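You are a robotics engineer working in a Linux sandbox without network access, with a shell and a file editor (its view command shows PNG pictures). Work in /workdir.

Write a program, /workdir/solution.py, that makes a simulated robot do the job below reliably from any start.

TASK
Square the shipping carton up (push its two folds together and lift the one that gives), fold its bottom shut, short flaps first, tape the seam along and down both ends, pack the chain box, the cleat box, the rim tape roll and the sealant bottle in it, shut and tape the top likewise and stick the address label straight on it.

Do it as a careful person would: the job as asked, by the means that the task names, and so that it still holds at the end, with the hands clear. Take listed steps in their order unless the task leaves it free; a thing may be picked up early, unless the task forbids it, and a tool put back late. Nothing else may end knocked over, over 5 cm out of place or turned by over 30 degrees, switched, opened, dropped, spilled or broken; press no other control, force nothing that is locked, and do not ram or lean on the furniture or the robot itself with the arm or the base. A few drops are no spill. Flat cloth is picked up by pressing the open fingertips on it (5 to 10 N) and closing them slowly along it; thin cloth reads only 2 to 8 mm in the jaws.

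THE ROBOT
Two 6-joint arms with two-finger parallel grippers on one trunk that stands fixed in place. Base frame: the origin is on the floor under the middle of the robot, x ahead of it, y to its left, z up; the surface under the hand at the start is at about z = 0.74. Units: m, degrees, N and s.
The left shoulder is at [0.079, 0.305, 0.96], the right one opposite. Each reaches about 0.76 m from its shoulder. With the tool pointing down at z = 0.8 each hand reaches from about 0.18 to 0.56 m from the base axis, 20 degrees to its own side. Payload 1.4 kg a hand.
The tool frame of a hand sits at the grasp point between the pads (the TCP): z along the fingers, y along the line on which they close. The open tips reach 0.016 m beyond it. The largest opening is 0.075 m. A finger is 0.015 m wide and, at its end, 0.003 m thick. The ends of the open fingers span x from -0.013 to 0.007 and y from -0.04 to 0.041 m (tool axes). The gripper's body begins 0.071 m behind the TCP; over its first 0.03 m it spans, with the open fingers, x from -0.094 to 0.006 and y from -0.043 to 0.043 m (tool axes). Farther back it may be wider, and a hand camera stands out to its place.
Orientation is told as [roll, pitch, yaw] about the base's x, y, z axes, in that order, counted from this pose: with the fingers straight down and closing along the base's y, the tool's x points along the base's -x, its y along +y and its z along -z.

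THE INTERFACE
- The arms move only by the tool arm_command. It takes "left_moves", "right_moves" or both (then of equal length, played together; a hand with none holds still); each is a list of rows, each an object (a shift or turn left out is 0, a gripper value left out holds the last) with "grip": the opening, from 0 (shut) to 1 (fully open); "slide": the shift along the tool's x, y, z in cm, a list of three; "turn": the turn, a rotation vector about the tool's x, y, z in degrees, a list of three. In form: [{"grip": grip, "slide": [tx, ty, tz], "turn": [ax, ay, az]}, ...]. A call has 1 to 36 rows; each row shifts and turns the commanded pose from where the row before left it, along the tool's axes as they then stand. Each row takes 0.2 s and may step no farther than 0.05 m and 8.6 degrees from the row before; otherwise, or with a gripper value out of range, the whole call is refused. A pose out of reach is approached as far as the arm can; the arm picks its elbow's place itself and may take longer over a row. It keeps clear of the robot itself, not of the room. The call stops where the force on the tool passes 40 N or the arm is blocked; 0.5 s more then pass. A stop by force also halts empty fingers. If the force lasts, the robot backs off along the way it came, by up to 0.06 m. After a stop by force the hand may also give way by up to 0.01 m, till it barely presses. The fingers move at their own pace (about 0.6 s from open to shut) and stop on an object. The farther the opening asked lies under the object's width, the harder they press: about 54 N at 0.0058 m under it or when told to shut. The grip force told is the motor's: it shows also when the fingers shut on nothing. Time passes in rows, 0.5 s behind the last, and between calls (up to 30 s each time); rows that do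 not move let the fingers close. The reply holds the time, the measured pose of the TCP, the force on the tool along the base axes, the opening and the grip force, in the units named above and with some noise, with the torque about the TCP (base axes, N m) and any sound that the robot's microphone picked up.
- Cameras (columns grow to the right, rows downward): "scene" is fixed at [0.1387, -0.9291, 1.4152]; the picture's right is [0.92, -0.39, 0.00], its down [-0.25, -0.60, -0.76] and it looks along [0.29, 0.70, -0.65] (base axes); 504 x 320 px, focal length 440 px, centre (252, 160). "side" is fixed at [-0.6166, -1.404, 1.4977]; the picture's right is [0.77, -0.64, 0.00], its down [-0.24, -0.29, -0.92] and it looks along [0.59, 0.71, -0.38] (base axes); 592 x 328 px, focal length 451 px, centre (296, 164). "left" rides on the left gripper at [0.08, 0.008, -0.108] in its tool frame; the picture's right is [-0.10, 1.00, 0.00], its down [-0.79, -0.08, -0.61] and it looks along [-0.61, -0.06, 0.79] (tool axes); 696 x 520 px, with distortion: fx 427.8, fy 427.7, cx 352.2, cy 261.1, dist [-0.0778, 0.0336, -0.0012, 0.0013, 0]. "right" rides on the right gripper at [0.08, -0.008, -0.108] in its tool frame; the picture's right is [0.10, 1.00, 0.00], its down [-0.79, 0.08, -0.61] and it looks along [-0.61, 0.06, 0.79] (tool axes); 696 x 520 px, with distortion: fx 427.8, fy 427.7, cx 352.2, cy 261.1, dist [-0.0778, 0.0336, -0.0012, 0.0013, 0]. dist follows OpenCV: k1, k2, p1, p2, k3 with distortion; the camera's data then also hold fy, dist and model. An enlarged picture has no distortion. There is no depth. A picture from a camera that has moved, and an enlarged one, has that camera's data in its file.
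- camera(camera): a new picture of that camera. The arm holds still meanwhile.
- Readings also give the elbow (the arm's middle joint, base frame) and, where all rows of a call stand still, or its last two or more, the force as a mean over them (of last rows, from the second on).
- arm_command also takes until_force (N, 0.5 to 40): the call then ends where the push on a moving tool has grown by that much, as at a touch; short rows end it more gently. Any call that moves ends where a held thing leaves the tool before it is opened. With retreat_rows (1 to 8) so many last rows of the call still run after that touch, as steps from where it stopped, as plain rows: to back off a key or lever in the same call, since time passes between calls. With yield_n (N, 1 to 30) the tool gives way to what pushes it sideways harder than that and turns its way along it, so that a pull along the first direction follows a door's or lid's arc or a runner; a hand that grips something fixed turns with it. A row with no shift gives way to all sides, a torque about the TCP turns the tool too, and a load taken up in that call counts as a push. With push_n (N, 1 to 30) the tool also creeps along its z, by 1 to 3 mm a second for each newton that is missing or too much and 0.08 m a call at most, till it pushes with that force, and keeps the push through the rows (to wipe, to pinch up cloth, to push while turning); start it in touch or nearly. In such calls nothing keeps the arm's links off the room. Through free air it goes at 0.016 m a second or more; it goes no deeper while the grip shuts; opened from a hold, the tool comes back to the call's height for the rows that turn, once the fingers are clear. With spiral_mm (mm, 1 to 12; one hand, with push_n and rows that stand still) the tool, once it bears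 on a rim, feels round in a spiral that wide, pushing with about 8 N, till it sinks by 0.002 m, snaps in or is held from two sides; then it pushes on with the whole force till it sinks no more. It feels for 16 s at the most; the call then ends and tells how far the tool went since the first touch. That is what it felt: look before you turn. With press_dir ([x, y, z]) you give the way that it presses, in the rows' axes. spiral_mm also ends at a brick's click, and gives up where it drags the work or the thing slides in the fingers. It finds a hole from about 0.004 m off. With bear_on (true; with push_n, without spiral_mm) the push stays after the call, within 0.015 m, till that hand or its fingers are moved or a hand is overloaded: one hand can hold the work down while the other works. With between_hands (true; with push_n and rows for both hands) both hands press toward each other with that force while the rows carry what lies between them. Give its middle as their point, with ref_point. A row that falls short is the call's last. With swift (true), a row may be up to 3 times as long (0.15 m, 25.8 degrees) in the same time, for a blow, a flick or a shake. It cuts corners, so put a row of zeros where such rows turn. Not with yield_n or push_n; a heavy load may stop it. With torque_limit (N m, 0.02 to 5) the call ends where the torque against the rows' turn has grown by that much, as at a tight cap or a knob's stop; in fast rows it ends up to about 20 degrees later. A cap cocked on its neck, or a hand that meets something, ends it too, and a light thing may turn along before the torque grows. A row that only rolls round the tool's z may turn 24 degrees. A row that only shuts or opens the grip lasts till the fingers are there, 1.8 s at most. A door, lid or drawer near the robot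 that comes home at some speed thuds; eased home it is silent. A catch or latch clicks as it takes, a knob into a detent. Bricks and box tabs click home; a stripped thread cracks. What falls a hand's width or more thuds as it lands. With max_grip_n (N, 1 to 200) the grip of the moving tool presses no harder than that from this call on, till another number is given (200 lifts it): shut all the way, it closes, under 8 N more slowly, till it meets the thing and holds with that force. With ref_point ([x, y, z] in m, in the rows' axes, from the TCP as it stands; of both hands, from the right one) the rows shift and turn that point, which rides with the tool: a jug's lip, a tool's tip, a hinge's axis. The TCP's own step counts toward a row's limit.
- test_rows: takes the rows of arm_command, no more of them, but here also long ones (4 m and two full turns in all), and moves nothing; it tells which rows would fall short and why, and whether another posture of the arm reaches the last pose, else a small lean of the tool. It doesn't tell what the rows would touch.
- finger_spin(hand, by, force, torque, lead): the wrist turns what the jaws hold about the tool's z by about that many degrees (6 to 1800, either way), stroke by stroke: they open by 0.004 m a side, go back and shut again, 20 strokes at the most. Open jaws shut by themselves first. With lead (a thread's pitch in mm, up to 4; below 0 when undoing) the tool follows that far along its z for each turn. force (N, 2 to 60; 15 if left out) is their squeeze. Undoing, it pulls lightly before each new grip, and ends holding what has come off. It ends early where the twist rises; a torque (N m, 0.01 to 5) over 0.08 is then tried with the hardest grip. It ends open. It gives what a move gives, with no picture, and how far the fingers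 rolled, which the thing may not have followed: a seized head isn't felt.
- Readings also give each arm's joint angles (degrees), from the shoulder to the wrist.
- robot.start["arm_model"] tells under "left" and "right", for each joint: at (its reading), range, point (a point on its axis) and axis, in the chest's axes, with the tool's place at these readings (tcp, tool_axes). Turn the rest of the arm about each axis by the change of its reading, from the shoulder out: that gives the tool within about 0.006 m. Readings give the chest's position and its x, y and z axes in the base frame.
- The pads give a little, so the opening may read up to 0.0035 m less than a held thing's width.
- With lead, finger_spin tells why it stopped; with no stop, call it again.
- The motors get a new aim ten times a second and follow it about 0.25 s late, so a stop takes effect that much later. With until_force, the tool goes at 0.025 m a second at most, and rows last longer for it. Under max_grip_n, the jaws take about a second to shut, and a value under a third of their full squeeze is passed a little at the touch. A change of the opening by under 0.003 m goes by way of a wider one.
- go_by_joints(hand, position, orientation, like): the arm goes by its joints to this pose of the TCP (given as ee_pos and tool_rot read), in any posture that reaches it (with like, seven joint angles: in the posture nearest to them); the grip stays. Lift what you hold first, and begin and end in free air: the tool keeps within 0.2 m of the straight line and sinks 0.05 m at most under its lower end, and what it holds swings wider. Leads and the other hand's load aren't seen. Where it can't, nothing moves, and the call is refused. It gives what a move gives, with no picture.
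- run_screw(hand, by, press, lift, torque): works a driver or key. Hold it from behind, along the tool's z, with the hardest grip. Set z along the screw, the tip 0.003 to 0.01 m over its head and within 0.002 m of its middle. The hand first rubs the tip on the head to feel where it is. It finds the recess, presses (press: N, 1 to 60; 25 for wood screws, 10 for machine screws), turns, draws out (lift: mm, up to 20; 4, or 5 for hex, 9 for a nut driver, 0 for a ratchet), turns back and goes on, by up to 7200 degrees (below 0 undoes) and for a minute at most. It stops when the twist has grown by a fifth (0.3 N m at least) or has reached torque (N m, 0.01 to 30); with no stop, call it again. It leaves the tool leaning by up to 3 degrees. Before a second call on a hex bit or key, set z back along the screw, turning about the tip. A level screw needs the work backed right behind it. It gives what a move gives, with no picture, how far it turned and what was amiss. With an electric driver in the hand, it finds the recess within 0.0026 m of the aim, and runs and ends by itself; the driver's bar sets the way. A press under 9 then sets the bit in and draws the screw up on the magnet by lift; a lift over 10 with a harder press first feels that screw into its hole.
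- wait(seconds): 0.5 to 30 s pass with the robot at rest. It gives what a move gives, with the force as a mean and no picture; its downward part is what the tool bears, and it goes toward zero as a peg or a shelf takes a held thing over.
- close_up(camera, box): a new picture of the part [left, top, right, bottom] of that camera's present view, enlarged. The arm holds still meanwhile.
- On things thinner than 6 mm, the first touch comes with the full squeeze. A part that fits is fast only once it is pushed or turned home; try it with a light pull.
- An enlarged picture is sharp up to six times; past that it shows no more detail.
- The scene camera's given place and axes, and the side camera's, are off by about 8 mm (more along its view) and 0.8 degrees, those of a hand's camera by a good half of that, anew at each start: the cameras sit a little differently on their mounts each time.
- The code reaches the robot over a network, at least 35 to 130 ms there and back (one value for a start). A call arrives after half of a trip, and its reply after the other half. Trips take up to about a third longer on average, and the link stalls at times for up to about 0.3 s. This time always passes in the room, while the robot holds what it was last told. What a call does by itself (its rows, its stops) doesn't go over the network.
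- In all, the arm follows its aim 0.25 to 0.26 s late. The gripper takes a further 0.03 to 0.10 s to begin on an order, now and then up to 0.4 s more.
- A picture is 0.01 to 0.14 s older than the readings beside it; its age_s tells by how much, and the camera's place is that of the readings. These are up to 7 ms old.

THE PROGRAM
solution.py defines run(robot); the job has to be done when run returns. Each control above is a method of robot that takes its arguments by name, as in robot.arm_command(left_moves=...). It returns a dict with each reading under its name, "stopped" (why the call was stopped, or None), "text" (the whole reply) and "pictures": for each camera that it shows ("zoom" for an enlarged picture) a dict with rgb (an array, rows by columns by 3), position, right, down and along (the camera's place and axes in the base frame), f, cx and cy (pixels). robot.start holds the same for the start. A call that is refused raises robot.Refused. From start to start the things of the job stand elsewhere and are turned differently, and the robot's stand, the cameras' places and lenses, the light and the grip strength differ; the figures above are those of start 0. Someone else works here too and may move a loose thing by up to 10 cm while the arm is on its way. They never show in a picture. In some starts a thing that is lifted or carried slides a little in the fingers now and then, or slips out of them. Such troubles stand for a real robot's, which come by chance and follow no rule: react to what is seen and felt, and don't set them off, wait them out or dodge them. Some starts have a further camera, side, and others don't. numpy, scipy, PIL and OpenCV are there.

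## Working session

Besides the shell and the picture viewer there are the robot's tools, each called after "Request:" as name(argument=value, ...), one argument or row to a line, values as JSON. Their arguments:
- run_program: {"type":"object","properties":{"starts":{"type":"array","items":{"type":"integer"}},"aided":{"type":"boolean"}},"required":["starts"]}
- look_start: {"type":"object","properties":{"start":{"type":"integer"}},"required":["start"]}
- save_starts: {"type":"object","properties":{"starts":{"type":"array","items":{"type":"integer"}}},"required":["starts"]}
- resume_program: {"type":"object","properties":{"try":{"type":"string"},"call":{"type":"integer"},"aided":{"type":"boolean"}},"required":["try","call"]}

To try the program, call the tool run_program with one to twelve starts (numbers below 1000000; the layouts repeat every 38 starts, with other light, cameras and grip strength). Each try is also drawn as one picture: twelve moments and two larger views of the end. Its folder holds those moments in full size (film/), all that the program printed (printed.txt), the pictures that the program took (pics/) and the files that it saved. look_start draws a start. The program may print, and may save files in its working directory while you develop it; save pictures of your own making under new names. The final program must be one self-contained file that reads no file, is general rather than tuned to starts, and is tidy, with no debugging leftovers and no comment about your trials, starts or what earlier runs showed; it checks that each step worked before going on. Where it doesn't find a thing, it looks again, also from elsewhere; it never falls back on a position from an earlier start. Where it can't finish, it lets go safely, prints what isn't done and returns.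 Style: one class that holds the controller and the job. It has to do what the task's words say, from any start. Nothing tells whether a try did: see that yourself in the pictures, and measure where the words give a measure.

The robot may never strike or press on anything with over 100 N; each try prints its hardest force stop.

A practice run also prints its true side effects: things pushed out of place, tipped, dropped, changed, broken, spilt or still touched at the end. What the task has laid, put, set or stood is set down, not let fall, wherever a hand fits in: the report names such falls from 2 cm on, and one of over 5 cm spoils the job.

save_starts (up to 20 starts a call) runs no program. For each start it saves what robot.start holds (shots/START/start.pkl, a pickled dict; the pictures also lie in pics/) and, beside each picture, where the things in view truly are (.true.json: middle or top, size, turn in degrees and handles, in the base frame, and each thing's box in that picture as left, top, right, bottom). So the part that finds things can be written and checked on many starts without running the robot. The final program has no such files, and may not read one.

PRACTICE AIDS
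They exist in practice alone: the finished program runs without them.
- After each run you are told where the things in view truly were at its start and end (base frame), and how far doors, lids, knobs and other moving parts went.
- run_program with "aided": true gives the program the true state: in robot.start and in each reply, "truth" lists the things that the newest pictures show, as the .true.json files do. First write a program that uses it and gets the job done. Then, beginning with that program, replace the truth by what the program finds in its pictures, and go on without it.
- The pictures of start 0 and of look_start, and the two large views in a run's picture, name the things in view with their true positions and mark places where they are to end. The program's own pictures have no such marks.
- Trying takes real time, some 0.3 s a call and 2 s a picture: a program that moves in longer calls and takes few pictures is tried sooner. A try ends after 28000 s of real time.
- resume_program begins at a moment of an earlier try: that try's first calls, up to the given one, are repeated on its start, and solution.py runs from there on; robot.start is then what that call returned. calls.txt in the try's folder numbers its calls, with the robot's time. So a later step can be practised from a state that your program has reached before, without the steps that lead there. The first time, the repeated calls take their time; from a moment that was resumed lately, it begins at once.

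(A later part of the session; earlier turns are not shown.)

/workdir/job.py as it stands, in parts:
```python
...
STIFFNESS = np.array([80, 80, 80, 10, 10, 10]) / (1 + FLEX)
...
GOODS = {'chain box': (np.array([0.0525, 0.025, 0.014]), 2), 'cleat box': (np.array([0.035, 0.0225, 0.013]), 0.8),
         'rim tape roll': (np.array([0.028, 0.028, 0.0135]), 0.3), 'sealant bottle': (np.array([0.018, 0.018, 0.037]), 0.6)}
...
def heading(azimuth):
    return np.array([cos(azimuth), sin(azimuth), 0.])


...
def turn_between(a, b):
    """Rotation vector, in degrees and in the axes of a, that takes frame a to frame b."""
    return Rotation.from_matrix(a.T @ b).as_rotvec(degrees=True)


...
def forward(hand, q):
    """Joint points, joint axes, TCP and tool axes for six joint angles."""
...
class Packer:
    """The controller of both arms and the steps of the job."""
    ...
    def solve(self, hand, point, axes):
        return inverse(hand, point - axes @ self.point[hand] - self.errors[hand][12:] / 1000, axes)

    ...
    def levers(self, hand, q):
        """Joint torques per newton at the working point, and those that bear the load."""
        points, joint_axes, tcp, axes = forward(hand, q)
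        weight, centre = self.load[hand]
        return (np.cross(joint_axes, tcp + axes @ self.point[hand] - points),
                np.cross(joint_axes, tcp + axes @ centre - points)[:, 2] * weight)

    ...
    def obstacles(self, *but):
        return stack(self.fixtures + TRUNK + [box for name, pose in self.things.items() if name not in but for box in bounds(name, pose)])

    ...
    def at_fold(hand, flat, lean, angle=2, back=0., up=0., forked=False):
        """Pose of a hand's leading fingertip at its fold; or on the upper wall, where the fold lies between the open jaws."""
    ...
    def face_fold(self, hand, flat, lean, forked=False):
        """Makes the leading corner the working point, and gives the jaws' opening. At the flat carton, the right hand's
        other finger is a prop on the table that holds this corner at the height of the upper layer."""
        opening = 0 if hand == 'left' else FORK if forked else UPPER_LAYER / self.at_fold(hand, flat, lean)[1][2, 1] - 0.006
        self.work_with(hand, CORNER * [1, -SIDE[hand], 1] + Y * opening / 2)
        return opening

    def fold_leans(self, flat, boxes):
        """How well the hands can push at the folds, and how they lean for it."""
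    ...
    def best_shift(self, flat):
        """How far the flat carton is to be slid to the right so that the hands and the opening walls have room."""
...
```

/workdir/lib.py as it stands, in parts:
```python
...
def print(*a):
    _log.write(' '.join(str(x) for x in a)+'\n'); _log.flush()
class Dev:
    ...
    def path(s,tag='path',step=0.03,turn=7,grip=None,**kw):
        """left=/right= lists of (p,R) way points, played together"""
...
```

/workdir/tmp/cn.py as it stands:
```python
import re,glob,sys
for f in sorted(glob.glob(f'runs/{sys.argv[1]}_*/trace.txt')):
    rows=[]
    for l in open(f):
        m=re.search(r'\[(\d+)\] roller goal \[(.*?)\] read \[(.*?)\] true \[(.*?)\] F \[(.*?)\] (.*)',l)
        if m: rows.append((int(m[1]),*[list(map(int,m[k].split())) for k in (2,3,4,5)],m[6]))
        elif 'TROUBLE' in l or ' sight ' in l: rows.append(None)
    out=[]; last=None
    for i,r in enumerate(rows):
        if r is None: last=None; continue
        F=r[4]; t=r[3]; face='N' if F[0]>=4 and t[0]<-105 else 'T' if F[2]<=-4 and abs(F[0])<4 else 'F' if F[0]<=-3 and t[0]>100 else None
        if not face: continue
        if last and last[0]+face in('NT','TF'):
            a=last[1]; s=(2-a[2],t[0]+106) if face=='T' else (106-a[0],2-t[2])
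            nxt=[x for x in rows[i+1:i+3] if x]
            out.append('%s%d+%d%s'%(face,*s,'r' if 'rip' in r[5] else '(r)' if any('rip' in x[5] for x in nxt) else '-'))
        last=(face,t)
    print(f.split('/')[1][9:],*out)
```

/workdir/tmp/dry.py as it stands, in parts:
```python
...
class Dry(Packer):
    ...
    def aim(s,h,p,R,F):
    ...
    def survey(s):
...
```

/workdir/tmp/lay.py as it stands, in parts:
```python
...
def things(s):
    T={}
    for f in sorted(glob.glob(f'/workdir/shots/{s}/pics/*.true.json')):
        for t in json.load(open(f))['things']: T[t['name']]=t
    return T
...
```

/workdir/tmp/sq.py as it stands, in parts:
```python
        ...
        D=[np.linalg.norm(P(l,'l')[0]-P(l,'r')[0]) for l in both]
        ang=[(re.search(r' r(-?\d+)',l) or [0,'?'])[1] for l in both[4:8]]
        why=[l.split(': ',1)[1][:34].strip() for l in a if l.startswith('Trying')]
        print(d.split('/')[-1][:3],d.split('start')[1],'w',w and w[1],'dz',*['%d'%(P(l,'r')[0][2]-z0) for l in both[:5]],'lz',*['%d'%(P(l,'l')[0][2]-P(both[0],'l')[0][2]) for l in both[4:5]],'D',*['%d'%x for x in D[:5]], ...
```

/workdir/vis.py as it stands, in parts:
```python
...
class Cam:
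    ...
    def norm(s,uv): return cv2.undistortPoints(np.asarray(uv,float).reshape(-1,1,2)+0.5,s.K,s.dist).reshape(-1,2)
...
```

```bash
cd /workdir; for s in 77 81 83 85 93 56 57 58 60 65 67 69; do echo "-- $s"; grep -h 'Trying\|Error\|LET_GO\|Not done\|gave\|packed\|  tape' runs/077_start$s/log.txt | cut -c1-150; done; python3 tmp/cn.py 077
```

```text
-- 77
   tape ################
   tape ################
The carton is packed, taped and labelled.
-- 81
Trying to make room: the arms stopped: stopped in row 3 (left hand): the held thing left the tool; the commanded pose is now the measured one
Trying to square the carton up: the carton does not open
Trying to square the carton up: a fingertip has slipped over its fold
   tape ############..##
Trying to pack the chain box: the arms stopped: stopped in row 5 (left hand): the held thing left the tool; the commanded pose is now the measured one
   tape ############..##
The carton is packed, taped and labelled.
-- 83
   tape ############..##
   tape #############.##
The carton is packed, taped and labelled.
-- 85
   tape ############..##
   tape ################
The carton is packed, taped and labelled.
-- 93
   tape ############..##
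   tape ############..##
The carton is packed, taped and labelled.
-- 56
Trying to square the carton up: the arms stopped: stopped in row 21 (left hand): the arm was blocked (hand on something outside); the commanded pose i
Trying to square the carton up: the arms stopped: stopped in row 21 (left hand): the arm was blocked (hand on something outside); the commanded pose i
Trying to square the carton up: the arms stopped: stopped in row 21 (left hand): the arm was blocked (hand on something outside); the commanded pose i
Trying to square the carton up: the arms stopped: stopped in row 24 (left hand): the arm was blocked (hand on something outside); the commanded pose i
gave up
-- 57
Trying to square the carton up: the arms stopped: stopped in row 3 (left hand): the arm was blocked (hand on something outside); the commanded pose is
Trying to square the carton up: the arms stopped: stopped in row 3 (left hand): the arm was blocked (hand on something outside); the commanded pose is
Trying to square the carton up: the arms stopped: stopped in row 21 (left hand): the arm was blocked (hand on something outside); the commanded pose i
Trying to square the carton up: the arms stopped: stopped in row 3 (left hand): the arm was blocked (hand on something outside); the commanded pose is
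gave up
-- 58
   tape ############..##
   tape ############..##
The carton is packed, taped and labelled.
-- 60
   tape ############..##
   tape ################
The carton is packed, taped and labelled.
-- 65
   tape ############....
Trying to pack the chain box: the chain box is not where it was
Trying to pack the chain box: the chain box is not where it was
Trying to pack the chain box: the chain box is not where it was
Trying to pack the chain box: the chain box is not in the jaws as it should be
gave up
-- 67
   tape ################
Trying to pack the rim tape roll: the arms stopped: stopped in row 1 (left hand): the force on the tool passed its limit at 40 N (the readings are fro
Trying to pack the rim tape roll: the right arm cannot reach far enough
Trying to pack the rim tape roll: the right arm cannot reach far enough
Trying to pack the rim tape roll: the right arm cannot reach far enough
gave up
-- 69
   tape ############..#.
   tape ################
The carton is packed, taped and labelled.
56
57
58 T7+15r F0+18(r) T3+15r F5+16(r)
60 T6+15r F2+15(r) T6+16r F0+16(r)
65 T5+17r F2+17(r)
67 T7+14r F12+17(r)
69 T8+12r F5+16(r) T5+14r F8+-18-
77 T6+18r F1+14(r) T5+12r F3+17(r)
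81 T8+14r F6+18r T7+12r F7+-18-
83 T5+17(r) F8+17(r) T5+15r F7+17(r)
85 T8+16r F6+17r T5+17r F8+17r
93 T6+15r F7+16(r) T-4+18- F41+17r
```

```bash
cd /workdir; python3 - <<'EOF'
s=open('/workdir/tmp/sq.py').read()
s=s.replace("[:10]","[:24]").replace("both[4:8]","both[-1:]").replace("for l in both[:5]]","for l in ramp]").replace("for x in D[:5]]","for x in D[:len(ramp)]]").replace("both[4:5]","ramp[-1:]").replace("        D=[","        ramp=[l for l in both if l.split()[1]==both[0].split()[1]]\n        D=[").replace("'ang',*ang,","")
open('/workdir/tmp/sq.py','w').write(s)
EOF
python3 tmp/sq.py 077; awk '/^== 2/,/^== 3/' runs/077_start56/trace.txt | grep 'open_up\|nudge\|found' | cut -c1-150 | head -18;  awk '/^== 2/,/^== 3/' runs/077_start57/trace.txt | grep 'open_up\|nudge\|found' | cut -c1-150 | head -18; cat > tmp/tr.py <<'EOF'
from dry import *
for st in map(int,sys.argv[1:]):
    D=Dry(st); D.survey(); 
    for g in GOODS: del D.things[g]
    flat=D.things['flat carton']; by=D.best_shift(flat); flat=flat+np.r_[heading(flat[3])*by,np.zeros(4)]
    w,leans=D.fold_leans(flat,D.obstacles('flat carton')); out=[]
    for h,F in(('left',heading(flat[3])*15-Z*8),('right',heading(flat[3])*-17.5)):
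        D.face_fold(h,flat,leans[h]); q,m=D.solve(h,*D.at_fold(h,flat,leans[h])); out+=[leans[h],np.round(q).astype(int),np.round(np.degrees(D.levers(h,q)[0]@F/STIFFNESS)).astype(int)]
    print(st,by,'%.1f'%w,*out)
EOF
./py tmp/tr.py 17 18 19 1 5 27
```

```text
077 56 w 8 dz 1 0 1 0 0 0 0 0 0 lz 3 D 369 368 363 361 356 356 356 356 356 F 9 the arms stopped: stopped in row 2
077 56 w 9 dz 0 0 1 0 1 0 0 0 1 lz 2 D 371 372 365 363 356 356 356 357 357 F 10 the arms stopped: stopped in row 2
077 56 w 11 dz 0 0 0 0 0 0 0 0 0 lz 1 D 367 367 362 362 357 357 357 357 359 F 11 the arms stopped: stopped in row 2
077 56 w 6 dz 0 0 0 0 1 0 0 0 0 lz 2 D 371 368 365 364 355 356 354 354 355 F 10 the arms stopped: stopped in row 2
077 57 w 8 dz 1 1 1 1 1 0 1 1 3 2 0 lz 3 D 373 370 364 363 355 355 354 355 355 357 358 F 16 the arms stopped: stopped in row 3
077 57 w 9 dz 0 -1 0 -1 -1 -1 -1 0 0 0 -1 lz 3 D 367 367 362 355 355 356 355 355 356 358 358 F 18 the arms stopped: stopped in row 3
077 57 w 11 dz 0 0 0 0 0 0 0 0 0 lz 2 D 367 367 361 360 355 355 355 357 357 F 10 the arms stopped: stopped in row 2
077 57 w 6 dz 1 1 1 1 1 1 1 0 0 1 0 lz 4 D 368 367 360 357 355 354 354 354 356 357 357 F 20 the arms stopped: stopped in row 3
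077 58 w 8 dz 0 0 1 0 0 0 0 1 1 1 lz 3 D 365 366 359 358 355 355 356 355 356 356 F 17
077 60 w 11 dz 0 0 1 0 0 0 0 0 0 -1 0 0 lz 1 D 370 370 363 359 356 354 354 354 354 355 355 356 F 18
077 65 w 9 dz -1 -1 0 -1 -1 -1 -1 -2 -2 -4 -4 lz 1 D 374 373 366 366 359 359 358 358 357 359 360 F 18
077 67 w 7 dz 0 -1 0 0 0 0 0 0 1 2 2 lz -1 D 371 371 370 362 358 357 357 356 357 361 360 F 17
077 69 w 6 dz 1 1 1 1 1 1 1 1 1 2 2 lz 0 D 375 372 366 366 358 358 358 358 359 359 359 F 18
077 77 w 10 dz 0 0 0 0 1 0 0 0 0 0 0 lz 0 D 369 369 364 361 357 355 355 355 356 357 357 F 18
077 81 w 11 dz 0 0 0 0 0 1 -1 -1 -1 -1 -1 -1 lz 2 D 366 366 361 359 352 346 345 342 343 343 344 345 F 17 the carton does not open
077 81 w 11 dz 0 -1 1 0 0 -1 1 0 4 4 4 37 lz 2 D 368 368 364 363 358 355 352 346 343 343 343 252 F 0 a fingertip has slipped over its f
077 81 w 14 dz 0 0 1 0 2 0 0 0 0 -1 -1 -1 lz 1 D 369 368 363 360 353 345 344 345 345 344 346 346 F 20
077 83 w 8 dz -1 -1 -1 -1 0 0 -1 -1 -1 -2 -1 -2 lz 0 D 371 366 366 360 360 355 354 354 354 354 355 356 F 17
077 85 w 10 dz 0 0 0 0 0 0 0 0 0 0 2 2 lz 1 D 376 376 370 368 361 357 356 356 356 357 359 359 F 17
077 93 w 8 dz -1 -1 0 0 0 0 0 0 0 1 1 lz 2 D 372 371 367 365 357 355 355 355 356 358 358 F 17
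   [90] found flat carton 4v 0.90/714 u0.2 [507 -247 740] -113  err [0 0 -2] -0.2
   [93] open_up:1198 |l [554 -141 778] e[2 1 5] a0 F[0 -1 -1] 
   [95] open_up:1198 |r [403 -491 781] e[0 0 2] a0 F[0 0 0] w8 r2
   [100] open_up:1200 |l [547 -145 742] e[-2 4 -1] a1 F[1 -1 -4] r2
   [101] open_up:1205 |r [403 -491 752] e[-1 -3 3] a1 F[1 1 -3] w8 r2
   [102] open_up:1208 |l [548 -144 742] e[0 6 0] a1 F[1 -4 -5] |r [406 -485 753] e[0 0 0] a1 F[1 1 -1] w8 r2
   [103] open_up:1208 |l [548 -145 742] e[-2 2 0] a1 F[1 -3 -4] |r [406 -485 752] e[0 -1 0] a1 F[1 1 -1] w8 r2
   [104] open_up:1208 |l [548 -145 742] e[-2 2 0] a1 F[0 -3 -5] |r [406 -479 753] e[0 4 1] a1 F[1 1 -1] w8 r2
   [105] open_up:1208 |l [548 -145 742] e[-2 2 0] a1 F[0 -3 -5] |r [407 -478 752] e[-1 1 0] a1 F[2 2 -2] w8 r2
   [106] open_up:1208 |l [548 -145 743] e[-2 2 1] a1 F[0 -5 -5] |r [408 -473 752] e[0 5 0] a1 F[1 2 -1] w8 r2
   [107] open_up:1208 |l [548 -145 743] e[-2 2 1] a1 F[0 -5 -5] |r [409 -473 752] e[-2 0 0] a1 F[2 3 -2] w8 r2
   [108] open_up:1208 |l [548 -145 744] e[-2 2 1] a1 F[0 -5 -5] |r [409 -473 752] e[-2 0 0] a1 F[3 4 -2] w8 r2
   [109] open_up:1208 |l [548 -145 744] e[-2 2 1] a1 F[-1 -6 -6] |r [409 -473 752] e[-2 0 0] a1 F[3 5 -2] w8 r2
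   [110] open_up:1208 |l [554 -145 745] e[4 2 3] a1 F[-3 -8 -6] |r [410 -471 752] e[0 1 0] a1 F[4 9 0] w7 r2
   !! TROUBLE ['square:1255', 'open_up:1208', 'push:1186', 'move:522', 'act:530']
   [131] found flat carton 4v 0.96/706 u0.2 [513 -235 740] -114  err [1 0 -2] 0.1
   [134] open_up:1198 |l [558 -132 775] e[-1 -2 2] a0 F[0 0 0] 
   [136] open_up:1198 |r [407 -479 781] e[2 -1 1] a0 F[0 0 0] w9 r2
   [122] found flat carton 4v 0.97/660 u0.2 [494 -288 740] -106  err [0 0 -2] 0.6
   [125] open_up:1198 |l [527 -177 777] e[0 1 4] a0 F[0 -1 -1] 
   [127] open_up:1198 |r [418 -543 784] e[-1 0 4] a1 F[0 1 -1] w8 r2
   [132] open_up:1200 |l [526 -181 745] e[2 4 2] a1 F[1 -2 -4] r2
   [133] open_up:1205 |r [418 -543 751] e[-2 -4 2] a1 F[0 1 -3] w8 r2
   [134] open_up:1208 |l [524 -183 745] e[0 4 0] a1 F[1 -3 -4] |r [417 -541 752] e[-4 -5 0] a1 F[1 3 -2] w8 r2
   [135] open_up:1208 |l [524 -183 745] e[-1 1 0] a1 F[1 -2 -4] |r [417 -538 752] e[-3 2 0] a1 F[0 2 -1] w8 r2
   [136] open_up:1208 |l [524 -183 745] e[-1 1 0] a1 F[0 -3 -4] |r [418 -532 752] e[-2 6 0] a1 F[1 1 -1] w8 r2
   [137] open_up:1208 |l [524 -183 745] e[-1 1 0] a1 F[0 -3 -4] |r [418 -531 752] e[-4 1 0] a1 F[1 3 -2] w8 r2
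   [138] open_up:1208 |l [524 -183 745] e[0 1 0] a1 F[0 -4 -5] |r [420 -523 752] e[-2 8 0] a1 F[1 2 -1] w8 r2
   [139] open_up:1208 |l [524 -183 745] e[0 1 0] a1 F[0 -4 -5] |r [420 -523 751] e[-4 0 0] a1 F[1 4 -2] w8 r2
   [140] open_up:1208 |l [524 -184 747] e[0 1 1] a1 F[0 -5 -5] |r [421 -523 752] e[-4 0 0] a1 F[2 5 -2] w8 r2
   [141] open_up:1208 |l [524 -183 746] e[0 2 0] a0 F[-1 -6 -5] |r [422 -524 752] e[-2 0 0] a1 F[2 6 -2] w8 r2
   [142] open_up:1208 |l [528 -183 747] e[4 2 2] a1 F[-2 -9 -6] |r [422 -522 754] e[-3 1 2] a1 F[3 10 -1] w8 r2
   [143] open_up:1208 |l [535 -179 748] e[10 4 2] a2 F[-4 -15 -8] |r [421 -518 753] e[-4 4 2] a2 F[5 16 -1] w7 r3
   [144] open_up:1208 |l [540 -173 748] e[13 4 3] a2 F[-5 -15 -8] |r [420 -511 751] e[-6 7 0] a3 F[5 16 0] w7 r2
   [145] open_up:1217 |l [542 -167 748] e[14 4 3] a3 F[-5 -14 -7] |r [422 -503 763] e[-7 8 -4] a3 F[5 16 -1] w7 r7
   !! TROUBLE ['square:1255', 'open_up:1217', 'push:1186', 'move:522', 'act:530']
17 0 6.4 (40, 32) [43 79 46  5 83 53] [  7   3   1   0 -10   2] (45, -35) [-54  58  86  19  35 -11] [  6   2   3  13 -12   3]
18 0 6.0 (45, 26) [36 74 55  0 77 39] [  8   4   2   4 -12   2] (15, -40) [-46  56  86  40  47  -4] [  6   1   2   8 -13   3]
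19 0 6.4 (40, 32) [40 76 52  2 78 48] [  7   3   1   2 -10   2] (15, -35) [-47  65  63  57  52 -12] [  6   2   2  11 -13   4]
1 0 7.7 (20, 38) [ 27  49 105  -5  59  43] [ 5  2  0  0 -6  1] (15, -40) [-40  40 120  26  48  -9] [  4   1   3  10 -12   3]
5 -0.03 2.1 (20, 38) [23 57 85 15 53 27] [ 6  3  2  2 -6  1] (5, -40) [-39  35 133  19  50   3] [  3   1   2   5 -13   3]
27 0 4.7 (20, 38) [38 67 66  6 73 63] [ 5  2  0 -4 -5  1] (45, -35) [-46  61  80  27  34 -18] [  6   2   3  14 -11   3]
```

```bash
cd /workdir; awk '/^== 2/,/^== 3/' runs/077_start81/trace.txt | grep 'open_up\|nudge\|flat carton' | cut -c1-140 | head -24; grep 'recalib' runs/077_start{81,56,57}/log.txt runs/074_start43/log.txt | cut -c1-200; sed -n '/^def tool/,/^def blend/p' job.py
```

```text
   [118] found flat carton 4v 0.88/452 u0.3 [391 -132 740] -114  err [1 0 -2] -0.0
   [122] nudge:1170 |r [284 -373 774] e[1 -1 1] a0 F[0 0 -1]
   [123] nudge:1171 |r [285 -374 745] e[2 -1 2] a0 F[0 0 -2]
   [124] nudge:1172 |r [284 -374 743] e[1 -1 0] a0 F[0 0 -2]
   [125] nudge:1173 |r [292 -345 770] e[-3 0 -4] a0 F[0 0 2]
   [132] found flat carton 4v 0.99/477 u0.2 [399 -111 740] -115  err [0 0 -2] 0.2
   [135] open_up:1198 |l [449 -8 777] e[2 -1 4] a0 F[0 0 -1] 
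   [137] open_up:1198 |r [290 -351 780] e[2 0 0] a0 F[-1 -1 1] w11 r2
   [141] check_unmoved flat carton 4v 0.87/308 u0.4 [399 -111 740] -115  err [0 -1 -2] 0.3
   [142] open_up:1200 |l [444 -12 744] e[0 2 1] a1 F[0 -1 -3] r2
   [143] open_up:1205 |r [291 -352 757] e[2 -3 8] a1 F[2 3 -7] w11 r2
   [144] open_up:1208 |l [444 -12 744] e[1 4 1] a1 F[0 -3 -4] |r [292 -345 757] e[1 0 0] a0 F[1 1 -1] w11 r2
   [145] open_up:1208 |l [444 -12 744] e[0 1 1] a1 F[0 -2 -3] |r [292 -345 757] e[0 -1 0] a0 F[1 1 -2] w11 r2
   [146] open_up:1208 |l [444 -12 744] e[0 1 0] a1 F[0 -3 -4] |r [293 -340 757] e[1 3 1] a1 F[0 1 0] w11 r2
   [147] open_up:1208 |l [444 -12 744] e[0 1 1] a1 F[0 -3 -4] |r [294 -338 757] e[1 1 0] a1 F[1 2 -1] w11 r2
   [148] open_up:1208 |l [444 -12 744] e[0 1 0] a1 F[-1 -4 -4] |r [296 -332 757] e[1 5 0] a1 F[0 1 0] w11 r2
   [149] open_up:1208 |l [444 -12 744] e[0 1 1] a1 F[-1 -4 -4] |r [297 -325 758] e[0 7 1] a2 F[0 0 1] w11 r2
   [150] open_up:1208 |l [444 -12 744] e[0 1 1] a1 F[-1 -4 -4] |r [299 -325 756] e[-1 0 0] a1 F[2 3 -2] w11 r2
   [151] open_up:1208 |l [445 -12 744] e[0 1 1] a1 F[-1 -5 -5] |r [301 -323 756] e[1 1 0] a1 F[2 4 -1] w10 r2
   [152] open_up:1208 |l [445 -11 744] e[0 1 1] a1 F[-1 -6 -5] |r [301 -323 756] e[0 -1 -1] a0 F[3 6 -2] w10 r2
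   [153] open_up:1208 |l [445 -11 745] e[1 1 1] a1 F[-3 -9 -7] |r [302 -323 756] e[0 -1 -1] a0 F[4 9 0] w11 r2
   [154] open_up:1208 |l [446 -11 746] e[2 2 2] a0 F[-6 -15 -9] |r [301 -323 756] e[-1 -1 -1] a0 F[8 16 -1] w12 r2
   [155] open_up:1208 |l [446 -10 746] e[1 1 2] a0 F[-6 -15 -9] |r [301 -323 756] e[-1 -1 -1] a0 F[8 16 0] w12 r2
   [156] open_up:1217 |l [446 -10 746] e[1 1 2] a0 F[-6 -15 -9] |r [301 -323 768] e[-1 -2 -5] a1 F[7 15 0] w12 r2
runs/077_start81/log.txt:   recalib [-4, -3, 0] [0.4, 0.2, 0.4, -1.2, 0.8, -0.1, -3.3, -1.9, 1.3] [0.2, 0.8, 0.8, -0.2, 1.9, -2.4, 2.9, 3.6, 8.2]
runs/077_start56/log.txt:   recalib [-7, 2, 0] [0.0, 1.8, -0.7, 0.8, 1.0, -2.5, -0.5, 0.7, 6.9] [-0.2, -0.0, 0.6, 0.7, -0.8, 1.9, 1.9, 0.8, 2.2]
runs/077_start57/log.txt:   recalib [-5, 1, 0] [-0.1, 1.6, 0.3, -0.4, 0.3, -0.5, -1.6, -1.0, 11.5] [-0.1, 0.2, 1.3, -1.2, -0.7, -1.7, -0.9, -0.2, 5.8]
runs/074_start43/log.txt:   recalib [-1, -4, 0] [0.5, 1.2, -0.2, -1.3, 0.8, 0.3, -1.7, -2.8, 3.2] [0.2, 0.1, 0.1, 0.9, 1.9, -1.7, 6.6, 2.9, 0.6]
def tool(bearing, along, across, camera):
    """Tool axes: the fingers lean along a bearing and to the right of it; the camera's side is turned from it."""
    lean = heading(bearing) * along + heading(bearing - 90) * across
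    return spin(cross(lean, Z)) @ frame(-Z, heading(bearing + camera))


def proud(axes, way):
    """How far the corners of the shut fingertips stand out beyond their middle, along a way."""
    return np.abs(way @ axes) @ [0.008, 0.003, 0]


def blend(table, key):
```

```bash
cd /workdir; sed -n '110,112p' runs/077_start56/calls.txt | cut -c1-300; cat > tmp/tr.py <<'EOF'
from dry import *
for st in map(int,sys.argv[1:]):
    D=Dry(st); D.survey(); 
    for g in GOODS: del D.things[g]
    flat=D.things['flat carton']; by=D.best_shift(flat); flat=flat+np.r_[heading(flat[3])*by,np.zeros(4)]
    w,leans=D.fold_leans(flat,D.obstacles('flat carton')); out=[]
    for h,F in(('left',heading(flat[3])*15-Z*8),('right',heading(flat[3])*-17.5)):
        D.face_fold(h,flat,leans[h]); p,R=D.at_fold(h,flat,leans[h]); q,m=D.solve(h,p,R); t,A=Packer.aim(D,h,p,R,F)
        out+=[leans[h],np.round(np.degrees(D.levers(h,q)[0]@F/STIFFNESS),1),'%.0fmm %.0fdeg'%(1000*np.linalg.norm(t-forward(h,q)[2]),np.linalg.norm(turn_between(R,A)))]
    print(st,by,'%.1f'%w,*out)
EOF
./py tmp/tr.py 17 18 19 20 27 29 7 3 8 10 13 | tr -s ' '
```

```text
110 236.2 s arm_command
111 241.5 s arm_command
112 243.1 s wait
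17 0 6.4 (40, 32) [ 7. 3.1 1.1 0.5 -9.9 1.5] 119mm 16deg (45, -35) [ 6.2 2. 3.2 12.8 -11.7 3.3] 105mm 25deg
18 0 6.0 (45, 26) [ 7.8 3.6 1.8 4.3 -11.7 1.9] 139mm 20deg (15, -40) [ 5.7 1.2 2. 8.4 -12.8 3.4] 84mm 19deg
19 0 6.4 (40, 32) [ 7.3 3.2 1.3 1.8 -9.9 1.5] 123mm 17deg (15, -35) [ 6. 1.5 2.3 11.3 -12.9 3.6] 97mm 21deg
20 0 7.1 (25, 32) [ 6.9 3.2 1.4 0.5 -8.1 1.8] 102mm 14deg (15, -40) [ 5.8 1. 1.8 7.4 -13. 3.4] 84mm 18deg
27 0 4.7 (20, 38) [ 5.4 2.3 0. -3.8 -4.9 1.4] 71mm 9deg (45, -35) [ 6. 2.1 3.4 13.8 -10.6 3.3] 103mm 25deg
29 -0.03 3.1 (20, 38) [ 3.5 1.3 -1.7 -5.5 -4.1 1.4] 49mm 9deg (45, -25) [ 6.4 2. 3.3 14.3 -13.5 3.8] 120mm 27deg
7 0 3.7 (35, 32) [ 5.6 2.3 -0.1 -2. -9. 1.6] 86mm 13deg (45, -25) [ 5.8 2. 3.6 14. -13.7 3.8] 116mm 27deg
3 0 6.4 (20, 38) [ 5.9 2.6 0.6 -1.2 -5.6 1.4] 75mm 10deg (40, -35) [ 5.5 1.5 2.9 10.3 -13.4 3.4] 97mm 23deg
8 0 7.0 (30, 32) [ 7.2 3.5 1.7 2.7 -8.6 1.7] 112mm 16deg (30, -40) [ 5.6 0.9 1.7 6.2 -13.3 3.2] 83mm 19deg
10 0 -0.3 (40, 26) [ 5. 1.7 -0.9 -2.4 -11.1 2. ] 79mm 15deg (45, -25) [ 5.8 1.7 3.3 11.9 -15. 3.8] 112mm 26deg
13 0 7.0 (30, 32) [ 7.3 3.5 1.8 2.6 -8.6 1.7] 114mm 16deg (15, -40) [ 4.8 1.2 2.2 8.2 -12.8 3.4] 78mm 19deg
```

```bash
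cd /workdir; mkdir -p tmp/old; cp tmp/job_074.py tmp/old/job.py; cat > tmp/tr2.py <<'EOF'
import sys; sys.path.insert(0,'/workdir/tmp/old'); import job
from dry import *
for st in map(int,sys.argv[1:]):
    D=Dry(st); D.survey(); 
    for g in GOODS: del D.things[g]
    flat=D.things['flat carton']; by=D.best_shift(flat); flat=flat+np.r_[heading(flat[3])*by,np.zeros(4)]
    w,leans=D.fold_leans(flat,D.obstacles('flat carton')); out=[]
    for h,F in(('left',heading(flat[3])*17.5-Z*6.5),):
        D.face_fold(h,flat,leans[h]); p,R=D.at_fold(h,flat,leans[h]); q,m=D.solve(h,p,R); t,A=Packer.aim(D,h,p,R,F)
        out+=[leans[h],np.round(q),np.round(np.degrees(D.levers(h,q)[0]@F/STIFFNESS),1),'%.0fmm %.0fdeg'%(1000*np.linalg.norm(t-forward(h,q)[2]),np.linalg.norm(turn_between(R,A)))]
    print(st,by,'%.1f'%w,*out)
print(job.__file__)
EOF
./py tmp/tr2.py 17 8 13 2 6 11 14 15 16 26 | tr -s ' '
```

```text
17 0 5.0 (40, 38) [42. 79. 50. -3. 78. 55.] [ 8.1 2.1 0.3 -1.1 -10.8 1.9] 128mm 18deg
8 0 5.5 (30, 38) [24. 73. 55. 14. 57. 37.] [ 8.4 2.8 1.3 2. -9.8 2.1] 120mm 17deg
13 0 5.6 (30, 38) [31. 75. 51. 16. 58. 37.] [ 8.5 2.8 1.4 1.9 -9.8 2.1] 121mm 17deg
2 0 4.1 (15, 38) [18. 60. 77. 23. 54. 30.] [ 6.9 2.3 1. 0. -8.9 2.4] 84mm 13deg
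6 -0.06 6.0 (20, 38) [ 29. 46. 112. -17. 70. 59.] [ 5.1 0.8 -1.6 -5.9 -7.3 2.3] 66mm 12deg
11 0 5.0 (40, 38) [ 33. 45. 130. -49. 77. 54.] [ 5.4 0.9 -1.3 -0.9 -10.8 1.9] 73mm 15deg
14 -0.09 -0.3 (20, 38) [ 39. 36. 139. -38. 88. 80.] [ 2.4 -0.5 -3.9 -10.6 -4.8 2.3] 85mm 16deg
15 -0.06 -3.2 (45, 38) [ 53. 45. 134. -50. 125. 85.] [ 1.9 -0.7 -4.3 -9. -9.5 1.9] 91mm 19deg
16 -0.06 4.3 (20, 38) [ 32. 45. 117. -24. 81. 72.] [ 3.9 0.2 -2.8 -8.9 -5.9 2.3] 75mm 14deg
26 -0.03 -5.4 (45, 26) [ 20. 46. 119. -36. 82. 44.] [ 6.5 1.5 -0.4 0.3 -14.5 2.8] 98mm 20deg
/workdir/tmp/old/job.py
```

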